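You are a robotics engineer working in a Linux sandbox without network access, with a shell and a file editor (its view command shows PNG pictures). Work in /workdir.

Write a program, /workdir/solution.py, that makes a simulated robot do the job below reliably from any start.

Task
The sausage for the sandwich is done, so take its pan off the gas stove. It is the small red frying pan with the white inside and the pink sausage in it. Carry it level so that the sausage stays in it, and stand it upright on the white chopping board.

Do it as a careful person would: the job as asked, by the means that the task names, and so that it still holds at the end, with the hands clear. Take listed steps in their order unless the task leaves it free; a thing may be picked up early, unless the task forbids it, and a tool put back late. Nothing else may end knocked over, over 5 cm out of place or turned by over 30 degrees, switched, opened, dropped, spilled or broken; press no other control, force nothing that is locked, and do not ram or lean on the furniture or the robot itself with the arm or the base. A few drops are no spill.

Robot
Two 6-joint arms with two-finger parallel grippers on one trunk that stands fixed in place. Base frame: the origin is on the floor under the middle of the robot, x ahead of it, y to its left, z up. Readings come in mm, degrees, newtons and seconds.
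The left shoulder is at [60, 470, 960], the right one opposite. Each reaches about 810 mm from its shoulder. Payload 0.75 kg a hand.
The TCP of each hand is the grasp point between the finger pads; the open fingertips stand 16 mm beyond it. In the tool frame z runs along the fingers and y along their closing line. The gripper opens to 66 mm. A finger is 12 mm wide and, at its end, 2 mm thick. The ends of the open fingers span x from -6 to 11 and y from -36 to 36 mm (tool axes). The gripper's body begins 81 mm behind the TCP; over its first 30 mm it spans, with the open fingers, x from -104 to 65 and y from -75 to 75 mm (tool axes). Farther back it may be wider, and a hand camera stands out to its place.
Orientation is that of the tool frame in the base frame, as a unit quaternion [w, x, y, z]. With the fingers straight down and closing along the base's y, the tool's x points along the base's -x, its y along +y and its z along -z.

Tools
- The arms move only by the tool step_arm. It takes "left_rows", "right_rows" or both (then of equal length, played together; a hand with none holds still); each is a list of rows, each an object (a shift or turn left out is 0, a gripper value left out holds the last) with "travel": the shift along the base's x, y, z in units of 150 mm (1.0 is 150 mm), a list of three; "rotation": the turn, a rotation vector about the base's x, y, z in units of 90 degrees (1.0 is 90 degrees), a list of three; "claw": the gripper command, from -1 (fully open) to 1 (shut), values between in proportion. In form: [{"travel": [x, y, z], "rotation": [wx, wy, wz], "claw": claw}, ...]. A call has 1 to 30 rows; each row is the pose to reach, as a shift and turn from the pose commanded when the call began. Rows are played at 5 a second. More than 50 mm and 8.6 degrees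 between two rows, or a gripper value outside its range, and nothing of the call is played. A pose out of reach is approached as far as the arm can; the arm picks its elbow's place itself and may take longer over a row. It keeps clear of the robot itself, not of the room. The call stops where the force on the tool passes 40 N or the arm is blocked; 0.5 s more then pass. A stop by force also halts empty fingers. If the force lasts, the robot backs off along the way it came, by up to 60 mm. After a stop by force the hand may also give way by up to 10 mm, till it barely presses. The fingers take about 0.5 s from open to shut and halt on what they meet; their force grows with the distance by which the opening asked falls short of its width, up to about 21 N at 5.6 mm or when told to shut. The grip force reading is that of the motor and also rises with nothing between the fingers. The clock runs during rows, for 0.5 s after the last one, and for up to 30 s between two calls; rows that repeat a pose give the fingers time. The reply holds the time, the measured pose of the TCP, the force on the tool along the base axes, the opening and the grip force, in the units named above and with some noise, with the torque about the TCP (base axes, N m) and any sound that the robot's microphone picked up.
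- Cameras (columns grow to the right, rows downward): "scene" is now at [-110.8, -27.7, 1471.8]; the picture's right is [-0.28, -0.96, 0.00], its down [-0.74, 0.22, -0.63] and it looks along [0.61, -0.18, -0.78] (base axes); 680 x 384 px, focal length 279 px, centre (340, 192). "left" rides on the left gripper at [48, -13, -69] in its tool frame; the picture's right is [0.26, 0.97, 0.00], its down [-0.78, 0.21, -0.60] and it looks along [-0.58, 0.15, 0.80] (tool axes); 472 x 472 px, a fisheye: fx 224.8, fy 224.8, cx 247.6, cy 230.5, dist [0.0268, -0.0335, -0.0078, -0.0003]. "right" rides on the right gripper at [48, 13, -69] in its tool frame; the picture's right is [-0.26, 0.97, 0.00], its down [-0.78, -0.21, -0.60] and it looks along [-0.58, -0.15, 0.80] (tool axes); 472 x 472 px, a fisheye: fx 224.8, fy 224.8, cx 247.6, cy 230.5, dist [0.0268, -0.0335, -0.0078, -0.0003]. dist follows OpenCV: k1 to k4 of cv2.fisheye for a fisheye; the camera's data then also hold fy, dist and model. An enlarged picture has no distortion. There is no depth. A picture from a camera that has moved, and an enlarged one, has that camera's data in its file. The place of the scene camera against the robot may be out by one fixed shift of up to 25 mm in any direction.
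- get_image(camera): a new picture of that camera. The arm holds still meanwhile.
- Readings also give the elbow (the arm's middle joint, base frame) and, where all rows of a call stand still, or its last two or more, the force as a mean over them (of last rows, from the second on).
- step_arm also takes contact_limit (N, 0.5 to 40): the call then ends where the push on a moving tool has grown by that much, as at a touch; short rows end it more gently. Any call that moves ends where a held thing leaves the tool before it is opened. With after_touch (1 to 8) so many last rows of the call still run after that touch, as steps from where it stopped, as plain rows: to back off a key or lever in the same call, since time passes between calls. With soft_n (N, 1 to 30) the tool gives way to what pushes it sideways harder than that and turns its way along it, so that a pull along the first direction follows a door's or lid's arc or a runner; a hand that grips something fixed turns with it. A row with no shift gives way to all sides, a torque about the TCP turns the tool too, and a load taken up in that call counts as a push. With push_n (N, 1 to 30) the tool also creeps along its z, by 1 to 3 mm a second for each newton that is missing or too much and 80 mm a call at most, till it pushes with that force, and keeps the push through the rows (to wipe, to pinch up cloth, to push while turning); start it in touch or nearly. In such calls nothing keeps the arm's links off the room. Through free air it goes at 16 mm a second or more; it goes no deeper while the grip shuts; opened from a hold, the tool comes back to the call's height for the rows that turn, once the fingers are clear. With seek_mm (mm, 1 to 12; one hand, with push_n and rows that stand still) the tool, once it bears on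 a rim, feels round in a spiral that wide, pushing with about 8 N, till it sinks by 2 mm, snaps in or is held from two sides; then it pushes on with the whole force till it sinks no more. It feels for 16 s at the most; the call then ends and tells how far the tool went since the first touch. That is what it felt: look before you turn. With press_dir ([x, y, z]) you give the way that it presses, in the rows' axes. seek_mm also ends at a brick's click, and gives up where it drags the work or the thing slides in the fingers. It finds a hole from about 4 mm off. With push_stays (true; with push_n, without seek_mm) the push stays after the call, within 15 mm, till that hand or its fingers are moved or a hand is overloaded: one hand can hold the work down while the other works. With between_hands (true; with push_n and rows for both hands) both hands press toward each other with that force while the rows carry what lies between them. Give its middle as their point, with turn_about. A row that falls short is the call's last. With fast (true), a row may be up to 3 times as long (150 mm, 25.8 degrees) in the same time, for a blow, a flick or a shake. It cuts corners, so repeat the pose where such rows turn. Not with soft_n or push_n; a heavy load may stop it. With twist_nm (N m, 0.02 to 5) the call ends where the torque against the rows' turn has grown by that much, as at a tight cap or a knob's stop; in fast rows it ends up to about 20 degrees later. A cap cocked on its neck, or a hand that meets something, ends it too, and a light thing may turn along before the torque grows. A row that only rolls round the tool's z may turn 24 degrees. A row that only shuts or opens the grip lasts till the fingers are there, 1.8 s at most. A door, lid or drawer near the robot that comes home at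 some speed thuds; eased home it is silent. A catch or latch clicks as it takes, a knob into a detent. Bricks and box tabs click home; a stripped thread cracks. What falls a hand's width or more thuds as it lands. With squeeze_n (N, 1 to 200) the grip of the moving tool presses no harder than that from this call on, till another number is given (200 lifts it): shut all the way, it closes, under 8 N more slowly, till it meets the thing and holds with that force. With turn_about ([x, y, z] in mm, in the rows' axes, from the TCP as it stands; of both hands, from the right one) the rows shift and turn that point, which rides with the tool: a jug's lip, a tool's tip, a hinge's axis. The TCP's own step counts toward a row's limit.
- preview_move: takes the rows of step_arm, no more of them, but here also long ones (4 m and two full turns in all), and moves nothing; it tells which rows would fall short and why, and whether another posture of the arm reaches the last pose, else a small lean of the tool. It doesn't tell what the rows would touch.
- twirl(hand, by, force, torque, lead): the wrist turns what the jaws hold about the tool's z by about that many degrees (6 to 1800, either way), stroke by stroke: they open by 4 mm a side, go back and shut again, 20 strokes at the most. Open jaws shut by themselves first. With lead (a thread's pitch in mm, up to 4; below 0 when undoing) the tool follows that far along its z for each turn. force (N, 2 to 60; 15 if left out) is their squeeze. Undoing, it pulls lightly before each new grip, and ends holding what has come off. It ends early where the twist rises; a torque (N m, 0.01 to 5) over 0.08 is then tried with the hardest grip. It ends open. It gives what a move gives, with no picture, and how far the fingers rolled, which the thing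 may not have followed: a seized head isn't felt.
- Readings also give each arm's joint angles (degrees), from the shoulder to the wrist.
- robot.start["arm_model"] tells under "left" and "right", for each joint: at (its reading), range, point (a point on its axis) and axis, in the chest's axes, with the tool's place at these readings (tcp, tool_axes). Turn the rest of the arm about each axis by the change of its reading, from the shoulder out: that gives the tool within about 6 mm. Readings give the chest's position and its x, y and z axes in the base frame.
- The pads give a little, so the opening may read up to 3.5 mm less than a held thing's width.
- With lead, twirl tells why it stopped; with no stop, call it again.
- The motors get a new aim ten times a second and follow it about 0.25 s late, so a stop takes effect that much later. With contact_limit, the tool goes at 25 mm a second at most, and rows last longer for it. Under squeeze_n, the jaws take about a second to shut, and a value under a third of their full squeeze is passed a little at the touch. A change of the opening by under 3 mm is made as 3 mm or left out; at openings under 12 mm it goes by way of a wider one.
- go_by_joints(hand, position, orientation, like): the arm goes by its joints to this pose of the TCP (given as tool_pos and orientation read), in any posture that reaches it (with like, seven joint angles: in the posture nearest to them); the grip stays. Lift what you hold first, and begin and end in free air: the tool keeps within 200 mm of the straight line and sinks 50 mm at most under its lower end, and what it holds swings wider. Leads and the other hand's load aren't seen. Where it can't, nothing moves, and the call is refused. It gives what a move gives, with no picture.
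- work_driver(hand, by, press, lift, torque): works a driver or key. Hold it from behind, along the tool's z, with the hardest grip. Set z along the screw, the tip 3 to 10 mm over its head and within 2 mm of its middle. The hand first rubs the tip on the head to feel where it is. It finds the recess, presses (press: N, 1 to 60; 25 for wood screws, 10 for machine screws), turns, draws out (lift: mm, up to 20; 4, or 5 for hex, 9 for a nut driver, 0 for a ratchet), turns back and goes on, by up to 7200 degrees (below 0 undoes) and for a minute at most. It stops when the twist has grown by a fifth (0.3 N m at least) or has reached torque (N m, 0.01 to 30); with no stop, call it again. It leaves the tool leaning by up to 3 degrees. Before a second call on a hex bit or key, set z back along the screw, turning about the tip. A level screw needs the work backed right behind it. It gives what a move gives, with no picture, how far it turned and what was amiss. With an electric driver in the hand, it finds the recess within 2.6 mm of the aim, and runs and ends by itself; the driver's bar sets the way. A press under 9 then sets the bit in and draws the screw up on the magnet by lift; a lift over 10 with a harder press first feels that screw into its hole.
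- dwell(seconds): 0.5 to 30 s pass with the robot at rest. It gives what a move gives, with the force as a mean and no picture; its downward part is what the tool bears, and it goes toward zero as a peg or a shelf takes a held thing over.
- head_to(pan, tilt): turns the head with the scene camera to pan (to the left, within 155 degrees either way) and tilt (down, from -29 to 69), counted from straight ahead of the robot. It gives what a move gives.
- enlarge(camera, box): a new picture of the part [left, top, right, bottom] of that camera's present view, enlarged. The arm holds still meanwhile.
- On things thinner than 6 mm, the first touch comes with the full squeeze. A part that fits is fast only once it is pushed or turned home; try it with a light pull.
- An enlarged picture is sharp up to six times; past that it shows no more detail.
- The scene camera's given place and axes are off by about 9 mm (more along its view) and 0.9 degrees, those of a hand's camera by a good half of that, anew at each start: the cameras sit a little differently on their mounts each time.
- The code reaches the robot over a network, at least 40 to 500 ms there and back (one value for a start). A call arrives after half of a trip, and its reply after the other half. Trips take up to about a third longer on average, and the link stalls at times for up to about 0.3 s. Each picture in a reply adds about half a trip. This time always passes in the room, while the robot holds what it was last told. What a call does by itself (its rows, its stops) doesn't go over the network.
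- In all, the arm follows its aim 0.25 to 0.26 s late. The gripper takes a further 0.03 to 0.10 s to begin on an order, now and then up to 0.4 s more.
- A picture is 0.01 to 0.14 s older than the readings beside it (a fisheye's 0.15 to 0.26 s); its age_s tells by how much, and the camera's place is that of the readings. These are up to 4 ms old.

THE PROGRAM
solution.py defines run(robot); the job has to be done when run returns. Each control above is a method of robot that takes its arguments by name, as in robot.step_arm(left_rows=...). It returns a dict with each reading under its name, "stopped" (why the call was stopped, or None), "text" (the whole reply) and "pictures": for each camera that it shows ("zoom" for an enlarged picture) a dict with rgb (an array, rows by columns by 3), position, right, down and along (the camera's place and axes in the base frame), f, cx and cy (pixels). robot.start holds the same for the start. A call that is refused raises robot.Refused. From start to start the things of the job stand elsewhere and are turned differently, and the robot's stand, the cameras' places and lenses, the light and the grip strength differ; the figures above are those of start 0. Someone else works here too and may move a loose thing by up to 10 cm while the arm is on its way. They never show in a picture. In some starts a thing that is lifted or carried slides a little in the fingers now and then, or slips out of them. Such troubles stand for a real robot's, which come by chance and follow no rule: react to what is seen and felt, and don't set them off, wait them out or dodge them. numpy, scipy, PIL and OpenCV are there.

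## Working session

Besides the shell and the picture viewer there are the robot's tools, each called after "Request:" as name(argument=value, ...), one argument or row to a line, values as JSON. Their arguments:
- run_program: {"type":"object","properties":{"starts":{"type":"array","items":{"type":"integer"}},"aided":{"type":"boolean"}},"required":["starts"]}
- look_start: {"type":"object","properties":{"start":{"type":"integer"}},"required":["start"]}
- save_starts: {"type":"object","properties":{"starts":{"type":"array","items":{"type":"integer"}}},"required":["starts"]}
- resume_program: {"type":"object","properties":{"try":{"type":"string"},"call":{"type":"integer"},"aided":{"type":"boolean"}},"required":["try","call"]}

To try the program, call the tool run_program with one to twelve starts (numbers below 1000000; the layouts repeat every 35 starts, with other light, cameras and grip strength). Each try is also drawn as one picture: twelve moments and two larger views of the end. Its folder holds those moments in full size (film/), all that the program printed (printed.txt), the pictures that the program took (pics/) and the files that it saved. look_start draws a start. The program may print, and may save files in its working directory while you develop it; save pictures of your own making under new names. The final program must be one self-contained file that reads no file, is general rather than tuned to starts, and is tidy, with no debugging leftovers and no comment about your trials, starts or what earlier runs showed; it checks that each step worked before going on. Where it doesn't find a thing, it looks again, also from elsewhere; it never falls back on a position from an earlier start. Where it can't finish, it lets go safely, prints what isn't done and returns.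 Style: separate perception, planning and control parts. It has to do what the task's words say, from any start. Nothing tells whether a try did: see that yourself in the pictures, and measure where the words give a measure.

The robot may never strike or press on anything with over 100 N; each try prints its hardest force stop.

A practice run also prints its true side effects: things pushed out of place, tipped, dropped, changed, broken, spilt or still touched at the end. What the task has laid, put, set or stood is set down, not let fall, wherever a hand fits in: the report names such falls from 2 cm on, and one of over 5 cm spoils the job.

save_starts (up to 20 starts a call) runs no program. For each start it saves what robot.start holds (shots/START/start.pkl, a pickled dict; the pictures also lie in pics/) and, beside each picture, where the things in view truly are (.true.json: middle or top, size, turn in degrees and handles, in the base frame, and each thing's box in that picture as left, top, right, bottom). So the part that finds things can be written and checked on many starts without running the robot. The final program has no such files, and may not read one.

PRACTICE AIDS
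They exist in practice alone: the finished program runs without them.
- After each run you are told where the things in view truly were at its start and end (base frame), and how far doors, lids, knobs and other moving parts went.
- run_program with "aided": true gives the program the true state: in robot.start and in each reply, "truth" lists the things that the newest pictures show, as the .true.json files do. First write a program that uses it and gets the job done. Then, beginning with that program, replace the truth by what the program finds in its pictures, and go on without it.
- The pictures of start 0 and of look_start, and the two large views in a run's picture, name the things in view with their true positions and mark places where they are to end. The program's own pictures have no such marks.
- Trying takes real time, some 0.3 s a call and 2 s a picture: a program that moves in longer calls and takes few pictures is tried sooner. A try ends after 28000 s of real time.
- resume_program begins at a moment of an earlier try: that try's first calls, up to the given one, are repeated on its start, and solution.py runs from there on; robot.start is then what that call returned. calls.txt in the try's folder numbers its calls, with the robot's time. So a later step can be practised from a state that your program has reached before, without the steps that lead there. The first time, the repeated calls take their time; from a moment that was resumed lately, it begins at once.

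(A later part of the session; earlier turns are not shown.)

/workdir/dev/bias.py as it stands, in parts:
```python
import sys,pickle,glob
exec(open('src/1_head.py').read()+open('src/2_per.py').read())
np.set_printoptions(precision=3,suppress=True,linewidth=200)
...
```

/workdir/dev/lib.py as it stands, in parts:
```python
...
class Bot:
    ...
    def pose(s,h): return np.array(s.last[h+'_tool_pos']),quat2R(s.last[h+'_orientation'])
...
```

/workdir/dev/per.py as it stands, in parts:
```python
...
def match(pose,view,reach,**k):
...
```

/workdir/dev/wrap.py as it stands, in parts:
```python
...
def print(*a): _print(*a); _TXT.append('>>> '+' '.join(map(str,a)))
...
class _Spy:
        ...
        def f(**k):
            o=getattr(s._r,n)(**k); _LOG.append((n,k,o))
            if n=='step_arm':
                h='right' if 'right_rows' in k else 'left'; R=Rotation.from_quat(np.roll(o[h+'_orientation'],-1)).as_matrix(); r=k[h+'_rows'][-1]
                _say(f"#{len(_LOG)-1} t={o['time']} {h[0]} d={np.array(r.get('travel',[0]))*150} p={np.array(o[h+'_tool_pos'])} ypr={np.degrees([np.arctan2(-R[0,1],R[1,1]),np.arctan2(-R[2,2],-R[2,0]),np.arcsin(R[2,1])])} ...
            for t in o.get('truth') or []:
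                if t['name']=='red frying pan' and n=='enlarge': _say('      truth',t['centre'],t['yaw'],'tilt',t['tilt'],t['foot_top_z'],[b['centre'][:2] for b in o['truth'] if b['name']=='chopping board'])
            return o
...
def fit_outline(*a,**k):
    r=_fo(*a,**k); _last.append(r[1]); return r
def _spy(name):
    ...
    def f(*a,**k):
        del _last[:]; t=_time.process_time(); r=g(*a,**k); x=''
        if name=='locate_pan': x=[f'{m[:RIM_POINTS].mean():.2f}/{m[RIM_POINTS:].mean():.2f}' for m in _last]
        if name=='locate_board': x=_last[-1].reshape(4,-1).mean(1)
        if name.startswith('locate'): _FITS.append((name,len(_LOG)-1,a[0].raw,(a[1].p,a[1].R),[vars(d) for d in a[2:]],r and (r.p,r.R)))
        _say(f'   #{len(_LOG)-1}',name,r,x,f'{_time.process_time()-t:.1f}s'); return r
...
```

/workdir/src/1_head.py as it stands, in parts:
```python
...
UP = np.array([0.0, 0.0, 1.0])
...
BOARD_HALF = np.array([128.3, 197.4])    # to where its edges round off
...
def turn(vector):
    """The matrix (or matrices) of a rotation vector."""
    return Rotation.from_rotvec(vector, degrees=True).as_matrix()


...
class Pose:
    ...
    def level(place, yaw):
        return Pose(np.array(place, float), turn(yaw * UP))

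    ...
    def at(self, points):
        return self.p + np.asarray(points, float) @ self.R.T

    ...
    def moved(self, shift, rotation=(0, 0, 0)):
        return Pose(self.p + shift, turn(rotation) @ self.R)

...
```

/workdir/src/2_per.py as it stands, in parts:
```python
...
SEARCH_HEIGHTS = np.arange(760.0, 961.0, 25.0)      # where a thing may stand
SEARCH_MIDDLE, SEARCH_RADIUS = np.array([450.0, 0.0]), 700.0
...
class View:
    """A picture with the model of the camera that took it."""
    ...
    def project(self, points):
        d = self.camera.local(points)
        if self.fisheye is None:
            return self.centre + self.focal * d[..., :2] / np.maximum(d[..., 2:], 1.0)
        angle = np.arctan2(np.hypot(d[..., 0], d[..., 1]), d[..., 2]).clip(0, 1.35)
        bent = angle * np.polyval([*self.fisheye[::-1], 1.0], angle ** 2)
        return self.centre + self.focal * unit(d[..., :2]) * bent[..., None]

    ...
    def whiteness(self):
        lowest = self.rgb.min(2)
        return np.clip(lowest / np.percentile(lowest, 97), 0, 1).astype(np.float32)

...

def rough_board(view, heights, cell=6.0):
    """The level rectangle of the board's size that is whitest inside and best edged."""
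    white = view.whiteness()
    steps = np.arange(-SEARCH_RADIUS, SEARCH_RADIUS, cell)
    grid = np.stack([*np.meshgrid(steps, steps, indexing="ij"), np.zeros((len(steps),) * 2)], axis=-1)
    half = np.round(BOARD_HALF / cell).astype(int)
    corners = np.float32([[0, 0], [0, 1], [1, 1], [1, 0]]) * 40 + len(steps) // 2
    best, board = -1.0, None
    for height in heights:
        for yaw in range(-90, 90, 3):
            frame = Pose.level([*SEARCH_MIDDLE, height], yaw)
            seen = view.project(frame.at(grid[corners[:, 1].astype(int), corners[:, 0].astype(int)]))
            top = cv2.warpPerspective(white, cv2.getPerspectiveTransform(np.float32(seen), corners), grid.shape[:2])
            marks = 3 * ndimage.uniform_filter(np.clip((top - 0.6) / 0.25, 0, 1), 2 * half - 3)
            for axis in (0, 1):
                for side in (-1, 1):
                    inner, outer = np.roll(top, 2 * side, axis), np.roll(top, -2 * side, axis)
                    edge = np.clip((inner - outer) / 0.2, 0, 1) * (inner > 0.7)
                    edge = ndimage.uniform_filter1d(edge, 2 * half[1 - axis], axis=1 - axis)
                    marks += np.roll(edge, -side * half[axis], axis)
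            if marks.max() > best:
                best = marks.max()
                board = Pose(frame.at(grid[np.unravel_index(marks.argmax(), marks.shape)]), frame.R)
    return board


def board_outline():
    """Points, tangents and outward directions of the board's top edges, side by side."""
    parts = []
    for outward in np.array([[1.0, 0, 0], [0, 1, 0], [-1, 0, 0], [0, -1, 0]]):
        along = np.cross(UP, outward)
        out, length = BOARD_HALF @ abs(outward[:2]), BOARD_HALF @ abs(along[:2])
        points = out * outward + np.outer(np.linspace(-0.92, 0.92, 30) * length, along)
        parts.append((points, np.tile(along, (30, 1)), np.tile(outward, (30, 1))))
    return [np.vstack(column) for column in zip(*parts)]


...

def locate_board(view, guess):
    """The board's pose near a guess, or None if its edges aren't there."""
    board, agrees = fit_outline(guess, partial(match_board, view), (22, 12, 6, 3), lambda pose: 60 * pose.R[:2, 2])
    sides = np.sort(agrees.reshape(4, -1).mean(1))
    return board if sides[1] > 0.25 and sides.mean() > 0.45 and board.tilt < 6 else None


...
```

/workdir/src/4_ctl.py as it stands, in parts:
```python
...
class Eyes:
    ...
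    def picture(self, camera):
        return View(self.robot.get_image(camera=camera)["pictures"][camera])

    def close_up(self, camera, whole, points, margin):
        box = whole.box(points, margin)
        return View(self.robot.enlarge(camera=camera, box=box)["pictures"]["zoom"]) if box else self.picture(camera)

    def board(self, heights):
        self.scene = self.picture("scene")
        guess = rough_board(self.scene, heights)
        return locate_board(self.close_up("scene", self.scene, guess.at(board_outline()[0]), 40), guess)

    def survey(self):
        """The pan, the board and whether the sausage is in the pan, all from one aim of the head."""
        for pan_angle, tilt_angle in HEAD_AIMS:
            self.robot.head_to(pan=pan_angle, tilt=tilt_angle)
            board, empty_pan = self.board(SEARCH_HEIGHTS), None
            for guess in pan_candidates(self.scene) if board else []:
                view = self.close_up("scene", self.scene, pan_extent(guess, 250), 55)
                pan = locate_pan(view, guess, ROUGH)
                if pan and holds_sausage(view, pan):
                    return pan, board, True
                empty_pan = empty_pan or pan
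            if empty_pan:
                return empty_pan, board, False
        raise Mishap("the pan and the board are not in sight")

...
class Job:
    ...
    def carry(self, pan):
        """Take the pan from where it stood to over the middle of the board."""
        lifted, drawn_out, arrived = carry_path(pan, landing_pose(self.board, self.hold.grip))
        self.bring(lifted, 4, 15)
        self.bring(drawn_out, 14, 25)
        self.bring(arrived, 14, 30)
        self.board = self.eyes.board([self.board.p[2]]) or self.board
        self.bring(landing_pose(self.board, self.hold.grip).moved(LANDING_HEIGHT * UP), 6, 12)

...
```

View /workdir/runs/009_start0/film.png

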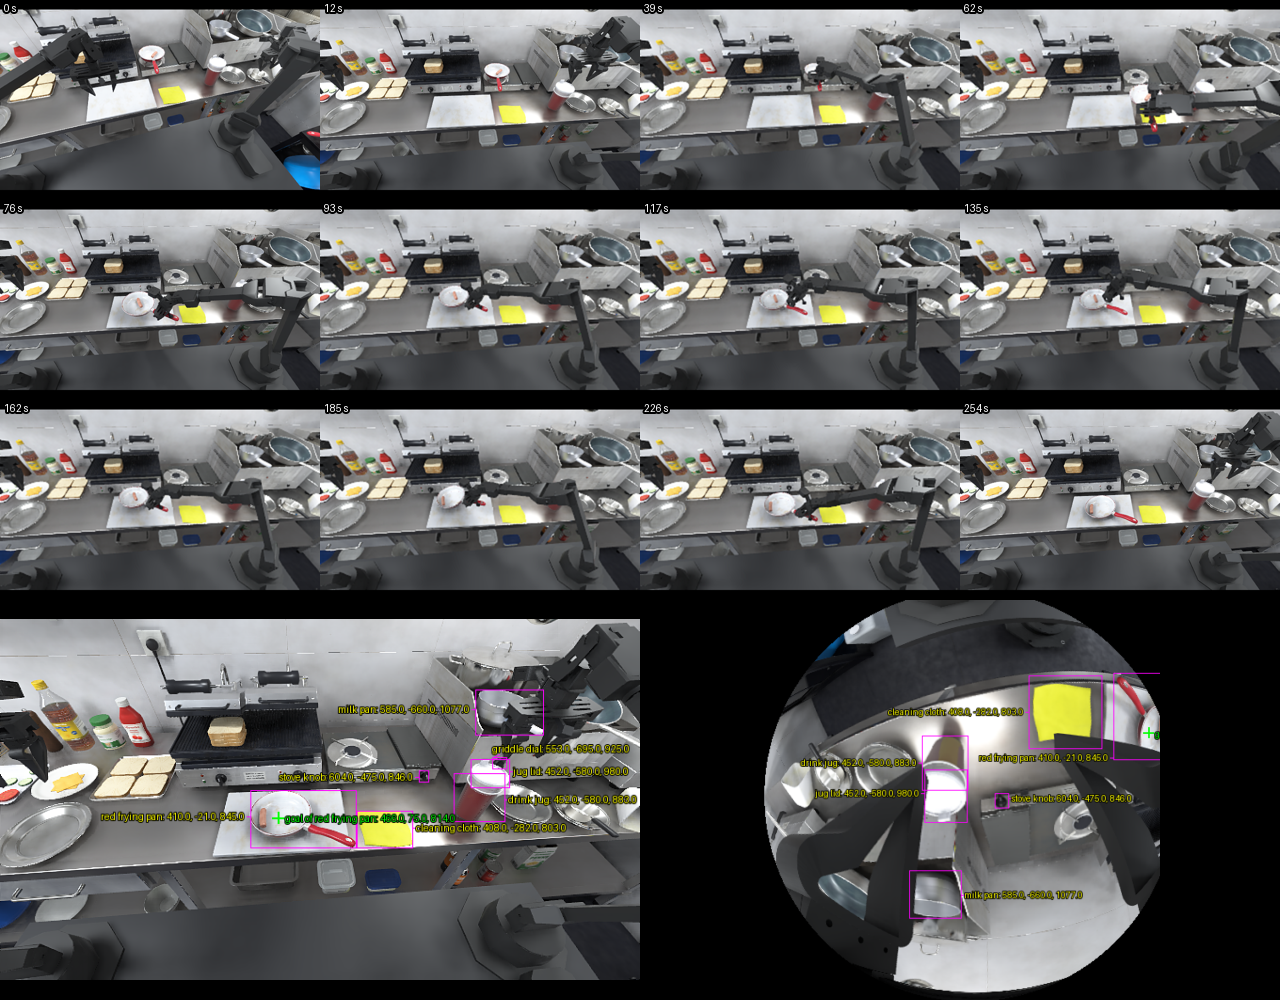

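```bash
cd /workdir && cat > dev/ed.py <<'E'
def sub(path, old, new):
    s=open(path).read(); assert s.count(old)==1,(path,old,s.count(old)); open(path,'w').write(s.replace(old,new))
def between(path,a,b,new):
    s=open(path).read(); i=s.index(a); j=s.index(b,i); open(path,'w').write(s[:i]+new+s[j:])
H,PER,PLAN,CTL='src/1_head.py','src/2_per.py','src/3_plan.py','src/4_ctl.py'
E
python3 - <<'E'
import sys; sys.path.insert(0,'dev')
from ed import *
between(PER,'def rough_board','def board_outline','''def rough_board(view, frames, radius, cell=6.0):
    """The board-sized rectangle that is whitest and best edged, among shifts of the frames."""
    white = view.whiteness()
    steps = np.arange(-radius - 250, radius + 250, cell)
    grid = np.stack([*np.meshgrid(steps, steps, indexing="ij"), np.zeros((len(steps),) * 2)], axis=-1)
    allowed = np.linalg.norm(grid, axis=-1) < radius
    half = np.round(BOARD_HALF / cell).astype(int)
    corners = np.float32([[0, 0], [0, 1], [1, 1], [1, 0]]) * 40 + len(steps) // 2
    best, board = -1.0, None
    for frame in frames:
        seen = view.project(frame.at(grid[corners[:, 1].astype(int), corners[:, 0].astype(int)]))
        top = cv2.warpPerspective(white, cv2.getPerspectiveTransform(np.float32(seen), corners), grid.shape[:2])
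        marks = 3 * ndimage.uniform_filter(np.clip((top - 0.6) / 0.25, 0, 1), 2 * half - 3)
        for axis in (0, 1):
            for side in (-1, 1):
                inner, outer = np.roll(top, 2 * side, axis), np.roll(top, -2 * side, axis)
                edge = np.clip((inner - outer) / 0.2, 0, 1) * (inner > 0.7)
                edge = ndimage.uniform_filter1d(edge, 2 * half[1 - axis], axis=1 - axis)
                marks += np.roll(edge, -side * half[axis], axis)
        marks *= allowed
        if marks.max() > best:
            best = marks.max()
            board = Pose(frame.at(grid[np.unravel_index(marks.argmax(), marks.shape)]), frame.R)
    return board


''')
between(PER,'def locate_board','    sides = ','''def locate_board(view, guess, height_doubt):
    """The board's pose near a guess, or None if its edges aren't there."""
    def surprise(pose):
        return np.r_[60 * (pose.R - guess.R)[:2, 2], (pose.p - guess.p)[2] / height_doubt]

    board, agrees = fit_outline(guess, partial(match_board, view), (22, 12, 6, 3), surprise)
''')
between(CTL,'    def board(self, heights)','    def survey','''    def board(self, frames, radius, height_doubt):
        self.scene = self.picture("scene")
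        guess = rough_board(self.scene, frames, radius)
        view = self.close_up("scene", self.scene, guess.at(board_outline()[0]), 40)
        return locate_board(view, guess, height_doubt)

    def board_anywhere(self):
        frames = [Pose.level([*SEARCH_MIDDLE, z], yaw) for z in SEARCH_HEIGHTS for yaw in range(-90, 90, 3)]
        return self.board(frames, SEARCH_RADIUS - BOARD_HALF[1], 50.0)

    def board_again(self, board):
        """Where the board is now, in case it has been pushed aside."""
        return self.board([board.moved(0, yaw * UP) for yaw in range(-36, 37, 3)], 130.0, 0.3) or board

''')
sub(CTL,"self.board(SEARCH_HEIGHTS), None","self.board_anywhere(), None")
sub(CTL,"self.eyes.board([self.board.p[2]]) or self.board","self.eyes.board_again(self.board)")
sub('dev/wrap.py',"[vars(d) for d in a[2:]]","[getattr(d,'__dict__',d) for d in a[2:]]")
E
cat > dev/reboard.py <<'E'
import sys,pickle,glob
exec(open('src/1_head.py').read()+open('src/2_per.py').read())
np.set_printoptions(precision=1,suppress=True,linewidth=200)
rng=np.random.default_rng(0)
for run in sys.argv[1:]:
    L,F=pickle.load(open(f'{run}/log.pkl','rb'))
    B=Pose(*[f for f in F if f[0]=='locate_board'][0][5])
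    for name,j,raw,g,a,r in F:
        if name=='locate_board' and L[j-2][0]!='head_to':
            v=View(L[j-1][2]['pictures']['scene']); out=[]
            for k in range(6):
                old=B.moved(100*(k>0)*turn(rng.uniform(0,360)*UP)[:,0],(k>0)*rng.uniform(-20,20)*UP)
                g=rough_board(v,[old.moved(0,y*UP) for y in range(-36,37,3)],130); b=locate_board(View(raw),g,0.3)
                out.append(f'{np.linalg.norm(g.p-B.p):.0f}/'+(f'{np.linalg.norm(b.p-B.p):.0f}' if b else '-'))
            print(run,j,out)
E
python3 dev/reboard.py runs/009* runs/007*; for s in 19 18 4; do echo == $s; cut -c1-130 runs/009_start$s/trace.txt | grep -v "choose_grip\|finger_shift\|holds_sau" | sed -n '/w=[12]/,$p' | grep -v "^#" | sed 's/\[\[.*//' | paste -s | sed 's/\s*truth/\nT/g; s/\s\+/ /g' | cut -c1-190; done
```

```text
runs/009_start0 34 ['6/0', '5/1', '3/1', '2/2', '4/1', '9/1']
runs/009_start0 85 ['6/0', '7/2', '6/1', '9/1', '9/1', '5/2']
runs/009_start0 102 ['9/0', '4/1', '12/1', '8/1', '10/1', '8/1']
runs/009_start18 32 ['9/0', '8/0', '4/1', '9/1', '1/0', '4/0']
runs/009_start19 30 ['3/-', '10/-', '9/-', '5/-', '11/-', '13/-']
runs/009_start4 32 ['4/0', '1/0', '6/0', '5/0', '6/1', '5/0']
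runs/007_start1 27 ['9/2', '5/2', '8/2', '11/3', '6/2', '9/2']
runs/007_start9 27 ['10/4', '9/4', '11/5', '7/5', '8/5', '10/5']
== 19
 T [601.0, -225.0, 920.0] 177.0 tilt 0 [889.0, 952.0] #18 locate_pan [ 678.6 -224.8 904.4] ypr=[176.5 -0.4 0.8] ['0.40/0.06', '0.39/0.06', '0.39/0.02', '0.40/0.52'] 0.5s T [600.0, -224.0, 95
== 18
 T [551.0, -271.0, 920.0] 174.0 tilt 0 [889.0, 952.0] #18 locate_pan [ 633.1 -293.4 906.3] ypr=[173.6 0.1 -0.1] ['0.44/0.58'] 0.2s T [552.0, -269.0, 961.0] 175.0 tilt 4 [916.0, 1005.0] #21 l
== 4
 T [601.0, -71.0, 920.0] 175.0 tilt 0 [889.0, 951.0] #19 locate_pan [670.9 -87.4 908.6] ypr=[174.8 0.6 0. ] ['0.57/0.27', '0.57/0.27', '0.57/0.27', '0.57/0.27'] 0.5s T [602.0, -68.0, 954.0] 
```

```bash
cd /workdir && cat > dev/tr.py <<'E'
import sys,re
for run in sys.argv[1:]:
    print('==',run); truth=''; out=[]; mv=[]
    for l in open(f'{run}/trace.txt'):
        l=re.sub(r'\s+',' ',l.strip()).replace('[ ','[').replace('.0,',',').replace('.0]',']')
        if l.startswith('truth'): truth=re.sub(r' \[\[.*| \[\]','',l[6:])
        elif re.match(r'#\d+ t=',l):
            m=re.search(r'd=\[(.*?)\].*w=([-\d.]+)(.*)',l); d=[round(float(x)) for x in m[1].split()]
            mv.append(f"{d if len(d)>1 else 'w'+m[2]}{re.sub(r'..stops so far.*','',m[3])[:150]}".replace(', ',','))
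        elif 'locate_' in l:
            l=re.sub(r"\['([\d./]+)'.*\] ",r"\1 ",l); l=re.sub(r' [\d.]+s$','',l).replace('locate_','').replace('ypr=','')
            if not truth and 'pan' in l and 'None' not in l: continue
            out.append(' '.join(mv)+' '+l+(' T'+truth if 'pan' in l else '')); truth=''; mv=[]
        elif l.startswith('gap'): out[-1]+=' g'+l.split()[1]
        elif l.startswith('>>>'): out.append(' '.join(mv)+' '+l[:120]); mv=[]
    print('\n'.join(out))
E
python3 dev/tr.py runs/009_start19 runs/009_start18 runs/009_start4
```

```text
== runs/009_start19
[15,416,76] [11,279,118] #5 board [456. 112.4 828.6] [-6. 0.4 -0.4] [0. 0.8 1. 1. ]
 #6 pan [678.5 -223.5 904. ] [173.9 -0.3 0.4] 0.99/1.00 T[601, -220, 920] 174.0 tilt 0 [889, 951]
[216,264,-112] #10 pan [695.7 -239.7 893.4] [173.6 1.4 3.4] 0.86/0.50 T[601, -220, 920] 174.0 tilt 0 [889, 951]
[30,-13,-70] #14 pan [695.8 -233.5 892.3] [174. 1.3 3.4] 0.73/0.58 T[601, -220, 920] 174.0 tilt 0 [889, 951]
[13,-1,-38] [5,-2,-15] w19.0 #18 pan [678.6 -224.8 904.4] [176.5 -0.4 0.8] 0.40/0.06 T[601, -225, 920] 177.0 tilt 0 [889, 952]
[0,0,38] [0,3,33] #21 pan [672.9 -222.2 940.3] [177.6 -1.6 2. ] 0.42/0.46 T[600, -224, 955] 178.0 tilt 2 [918, 992]
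[-252,-1,-1] [-2,-2,-25] [2,1,-12] #25 pan [422.5 -226.9 933.3] [176.3 -2. 1.9] 0.59/0.10 T[344, -227, 949] 177.0 tilt 2 [911, 988]
[55,236,-49] [4,4,11] #28 pan [434.2 118.8 897.4] [-123.3 3.1 -1.1] 1.00/0.15 T[390, 47, 908] -123.0 tilt 4 [864, 952]
 #30 board None [0.5 0.1 0.4 0.5]
[14,6,-27] #32 pan [447.4 124.2 869.6] [-123.5 0.7 0.1] 0.93/0.21 T[404, 54, 883] -123.0 tilt 1 [847, 919] g39.6
[0,0,-15] #34 pan [449.6 125.5 858.6] [-123.5 0.9 0.3] 0.92/0.27 T[406, 55, 872] -123.0 tilt 2 [835, 908] g28.3
[0,0,-15] #36 pan [450.3 124.5 844.9] [-123.6 1. 0.4] 0.91/0.23 T[407, 54, 858] -123.0 tilt 2 [821, 895] g14.5
[0,0,-12] #38 pan [450.7 124.2 833.8] [-123.7 0.9 0.4] 0.91/0.21 T[408, 54, 846] -123.0 tilt 2 [809, 883] g3.4
[0,0,-5] #40 pan [451.6 124.8 832.6] [-123.9 1.3 0.3] 0.91/0.25 T[408, 55, 845] -124.0 tilt 2 [807, 883] g1.9
[0,0,-5] #42 pan [452.5 125.9 833.2] [-123.9 1.9 0.3] 0.91/0.23 T[409, 56, 844] -124.0 tilt 3 [804, 884] g1.8
w66.0 [-19,-26,95] [-65,-467,242] [0,0,0] #49 board [456.2 112.4 828.2] [-6. 0.5 -0.3] [0. 0.8 1. 0.8]
 #50 pan None 0.10/0.21 T[411, 56, 845] -121.0 tilt 0 [814, 876]
 #51 pan [450.9 127.3 829.9] [-121.7 -0.7 -0.2] 1.00/0.90 T[411, 56, 845] -121.0 tilt 0 [814, 876] g1.6 g1.6
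 >>> The pan stands on the board, with the sausage in it.
== runs/009_start18
[10,456,120] [30,-241,-8] #5 board [346.6 -50. 828.9] [-2.7 -0.2 0.2] [1. 1. 1. 0.9]
 #6 pan [634.3 -293.2 905.2] [173.2 0.1 -0.3] 1.00/0.96 T[551, -270, 920] 174.0 tilt 0 [889, 951]
[174,196,-112] #10 pan [631.9 -275.8 893.7] [173.8 -0.2 -1.5] 0.87/0.31 T[551, -270, 920] 174.0 tilt 0 [889, 951]
[16,16,-70] #14 pan [632.2 -278.1 892.5] [173.8 -0.3 -1.5] 0.78/0.54 T[551, -270, 920] 174.0 tilt 0 [889, 951]
[11,-4,-39] [4,-2,-14] w18.7 #18 pan [633.1 -293.4 906.3] [173.6 0.1 -0.1] 0.44/0.58 T[551, -271, 920] 174.0 tilt 0 [889, 952]
[0,1,39] [1,2,27] #21 pan [629.5 -290.2 955.8] [173.4 4. -0.5] 0.44/0.54 T[552, -269, 961] 175.0 tilt 4 [916, 1005]
[5,-3,-3] [2,-1,-13] [0,1,-7] #25 pan [629.3 -292. 953.3] [173.2 0.4 -0.5] 0.46/0.58 T[559, -273, 959] 175.0 tilt 1 [925, 993]
[-317,-2,-8] #27 pan [326.5 -290.4 948.3] [173.8 0.8 0.8] 0.62/0.44 T[247, -274, 954] 175.0 tilt 2 [916, 993]
[43,131,-58] [3,5,2] #30 pan [315.6 -43.9 878. ] [-121.8 -0.6 0.7] 1.00/0.23 T[266, -99, 893] -121.0 tilt 1 [858, 928]
 #32 board [346.1 -50.4 829.8] [-2.6 -0.1 0.3] [0.6 1. 1. 0.3]
[20,5,-14] #34 pan [333.1 -39.4 864.8] [-122.5 -0.1 -0. ] 1.00/0.25 T[283, -95, 879] -122.0 tilt 0 [847, 911] g34.5
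[0,0,-15] #36 pan [335.8 -34.7 853.7] [-122.4 0.2 -0.3] 1.00/0.21 T[285, -90, 867] -121.0 tilt 0 [835, 898] g23.6
[0,0,-15] #38 pan [336. -35.1 839.7] [-122.5 0.3 -0.2] 1.00/0.21 T[285, -91, 853] -121.0 tilt 0 [821, 884] g9.7
[0,0,-7] #40 pan [336.1 -34.9 833.2] [-122.5 0.3 -0.2] 1.00/0.21 T[286, -91, 846] -121.0 tilt 0 [815, 878] g3.2
[0,0,-5] #42 pan [336.9 -33. 832.7] [-125.3 0.9 -0.2] 1.00/0.06 T[286, -89, 845] -121.0 tilt 1 [811, 878] g2.0
w66.0 [-15,-23,96] [55,-316,225] #48 board [346.3 -50.2 829.5] [-2.6 -0.1 0.3] [1. 1. 1. 0.7]
 #49 pan [336.1 -32.5 832. ] [-121.4 0.2 0. ] 1.00/0.92 T[287, -89, 845] -121.0 tilt 0 [814, 876] g2.3 g2.3
 >>> The pan stands on the board, with the sausage in it.
== runs/009_start4
[0,282,63] [-59,206,131] #5 board [390.1 180.6 830.8] [5. -0.4 -0.2] [0.9 1. 1. 0.8]
 #6 pan [670.9 -87. 908.8] [173.8 0.7 0.1] 1.00/1.00 T[601, -70, 920] 174.0 tilt 0 [889, 951]
[176,404,-105] #10 pan [678. -91.9 887.4] [174.4 0.3 3.3] 0.84/0.65 T[601, -70, 920] 174.0 tilt 0 [889, 951]
[38,-2,-69] #14 pan [678.2 -88.1 887.3] [174.6 0.1 3.3] 0.78/0.63 T[601, -70, 920] 174.0 tilt 0 [889, 951]
[15,-1,-35] [6,-1,-13] [2,0,4] w20.4 #19 pan [670.9 -87.4 908.6] [174.8 0.6 0. ] 0.57/0.27 T[601, -71, 920] 175.0 tilt 0 [889, 951]
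[0,0,40] [0,2,32] #22 pan [669.6 -81.9 940.4] [176.1 -1.3 -0.8] 0.60/0.15 T[602, -68, 954] 176.0 tilt 2 [916, 992]
[-316,-2,3] [-2,-2,-28] [3,1,-12] #26 pan [351.6 -87.5 937.8] [175.3 -2.6 2.9] 0.90/0.00 T[283, -72, 954] 176.0 tilt 4 [910, 999]
[84,129,-54] [3,6,11] [-1,2,6] #30 pan [362.4 190.3 905.7] [-116.5 2.2 2.8] 1.00/0.33 T[334, 128, 916] -116.0 tilt 3 [874, 957]
 #32 board [390. 180.6 831. ] [5. -0.4 -0.2] [0.2 1. 0.9 0.3]
[21,-1,-34] [3,-1,-6] #35 pan [383.9 187.5 866.8] [-116. 0.2 1.3] 1.00/0.27 T[357, 125, 879] -116.0 tilt 1 [846, 912] g34.8
[0,0,-15] #37 pan [385.3 189.3 856.9] [-116.1 0.4 1.4] 1.00/0.27 T[359, 127, 869] -116.0 tilt 1 [835, 903] g24.8
[0,0,-15] #39 pan [386.7 190.1 843.9] [-116. 0.7 1.6] 1.00/0.31 T[360, 128, 856] -116.0 tilt 1 [821, 891] g11.4
[0,0,-8] #41 pan [387.2 189.4 835.4] [-116.1 0.6 1.7] 1.00/0.29 T[360, 127, 847] -116.0 tilt 1 [812, 882] g2.9
[0,0,-5] #43 pan [388.2 190.4 834.6] [-116.3 1. 1.7] 1.00/0.31 T[361, 128, 845] -116.0 tilt 2 [809, 882] g1.8
w66.0 [-16,-34,93] [-15,-500,225] [0,-2,0] #50 board [389.9 180.6 831.1] [5. -0.4 -0.2] [0.7 1. 1. 0.8]
 #51 pan [388.4 190.4 832.9] [-115.8 -0. 0.5] 1.00/0.92 T[362, 128, 845] -116.0 tilt 0 [814, 876] g1.7 g1.7
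 >>> The pan stands on the board, with the sausage in it.
```

```bash
cd /workdir && cat src/*.py dev/wrap.py > solution.py && python3 -c "import solution"
```

```text
(no output)
```

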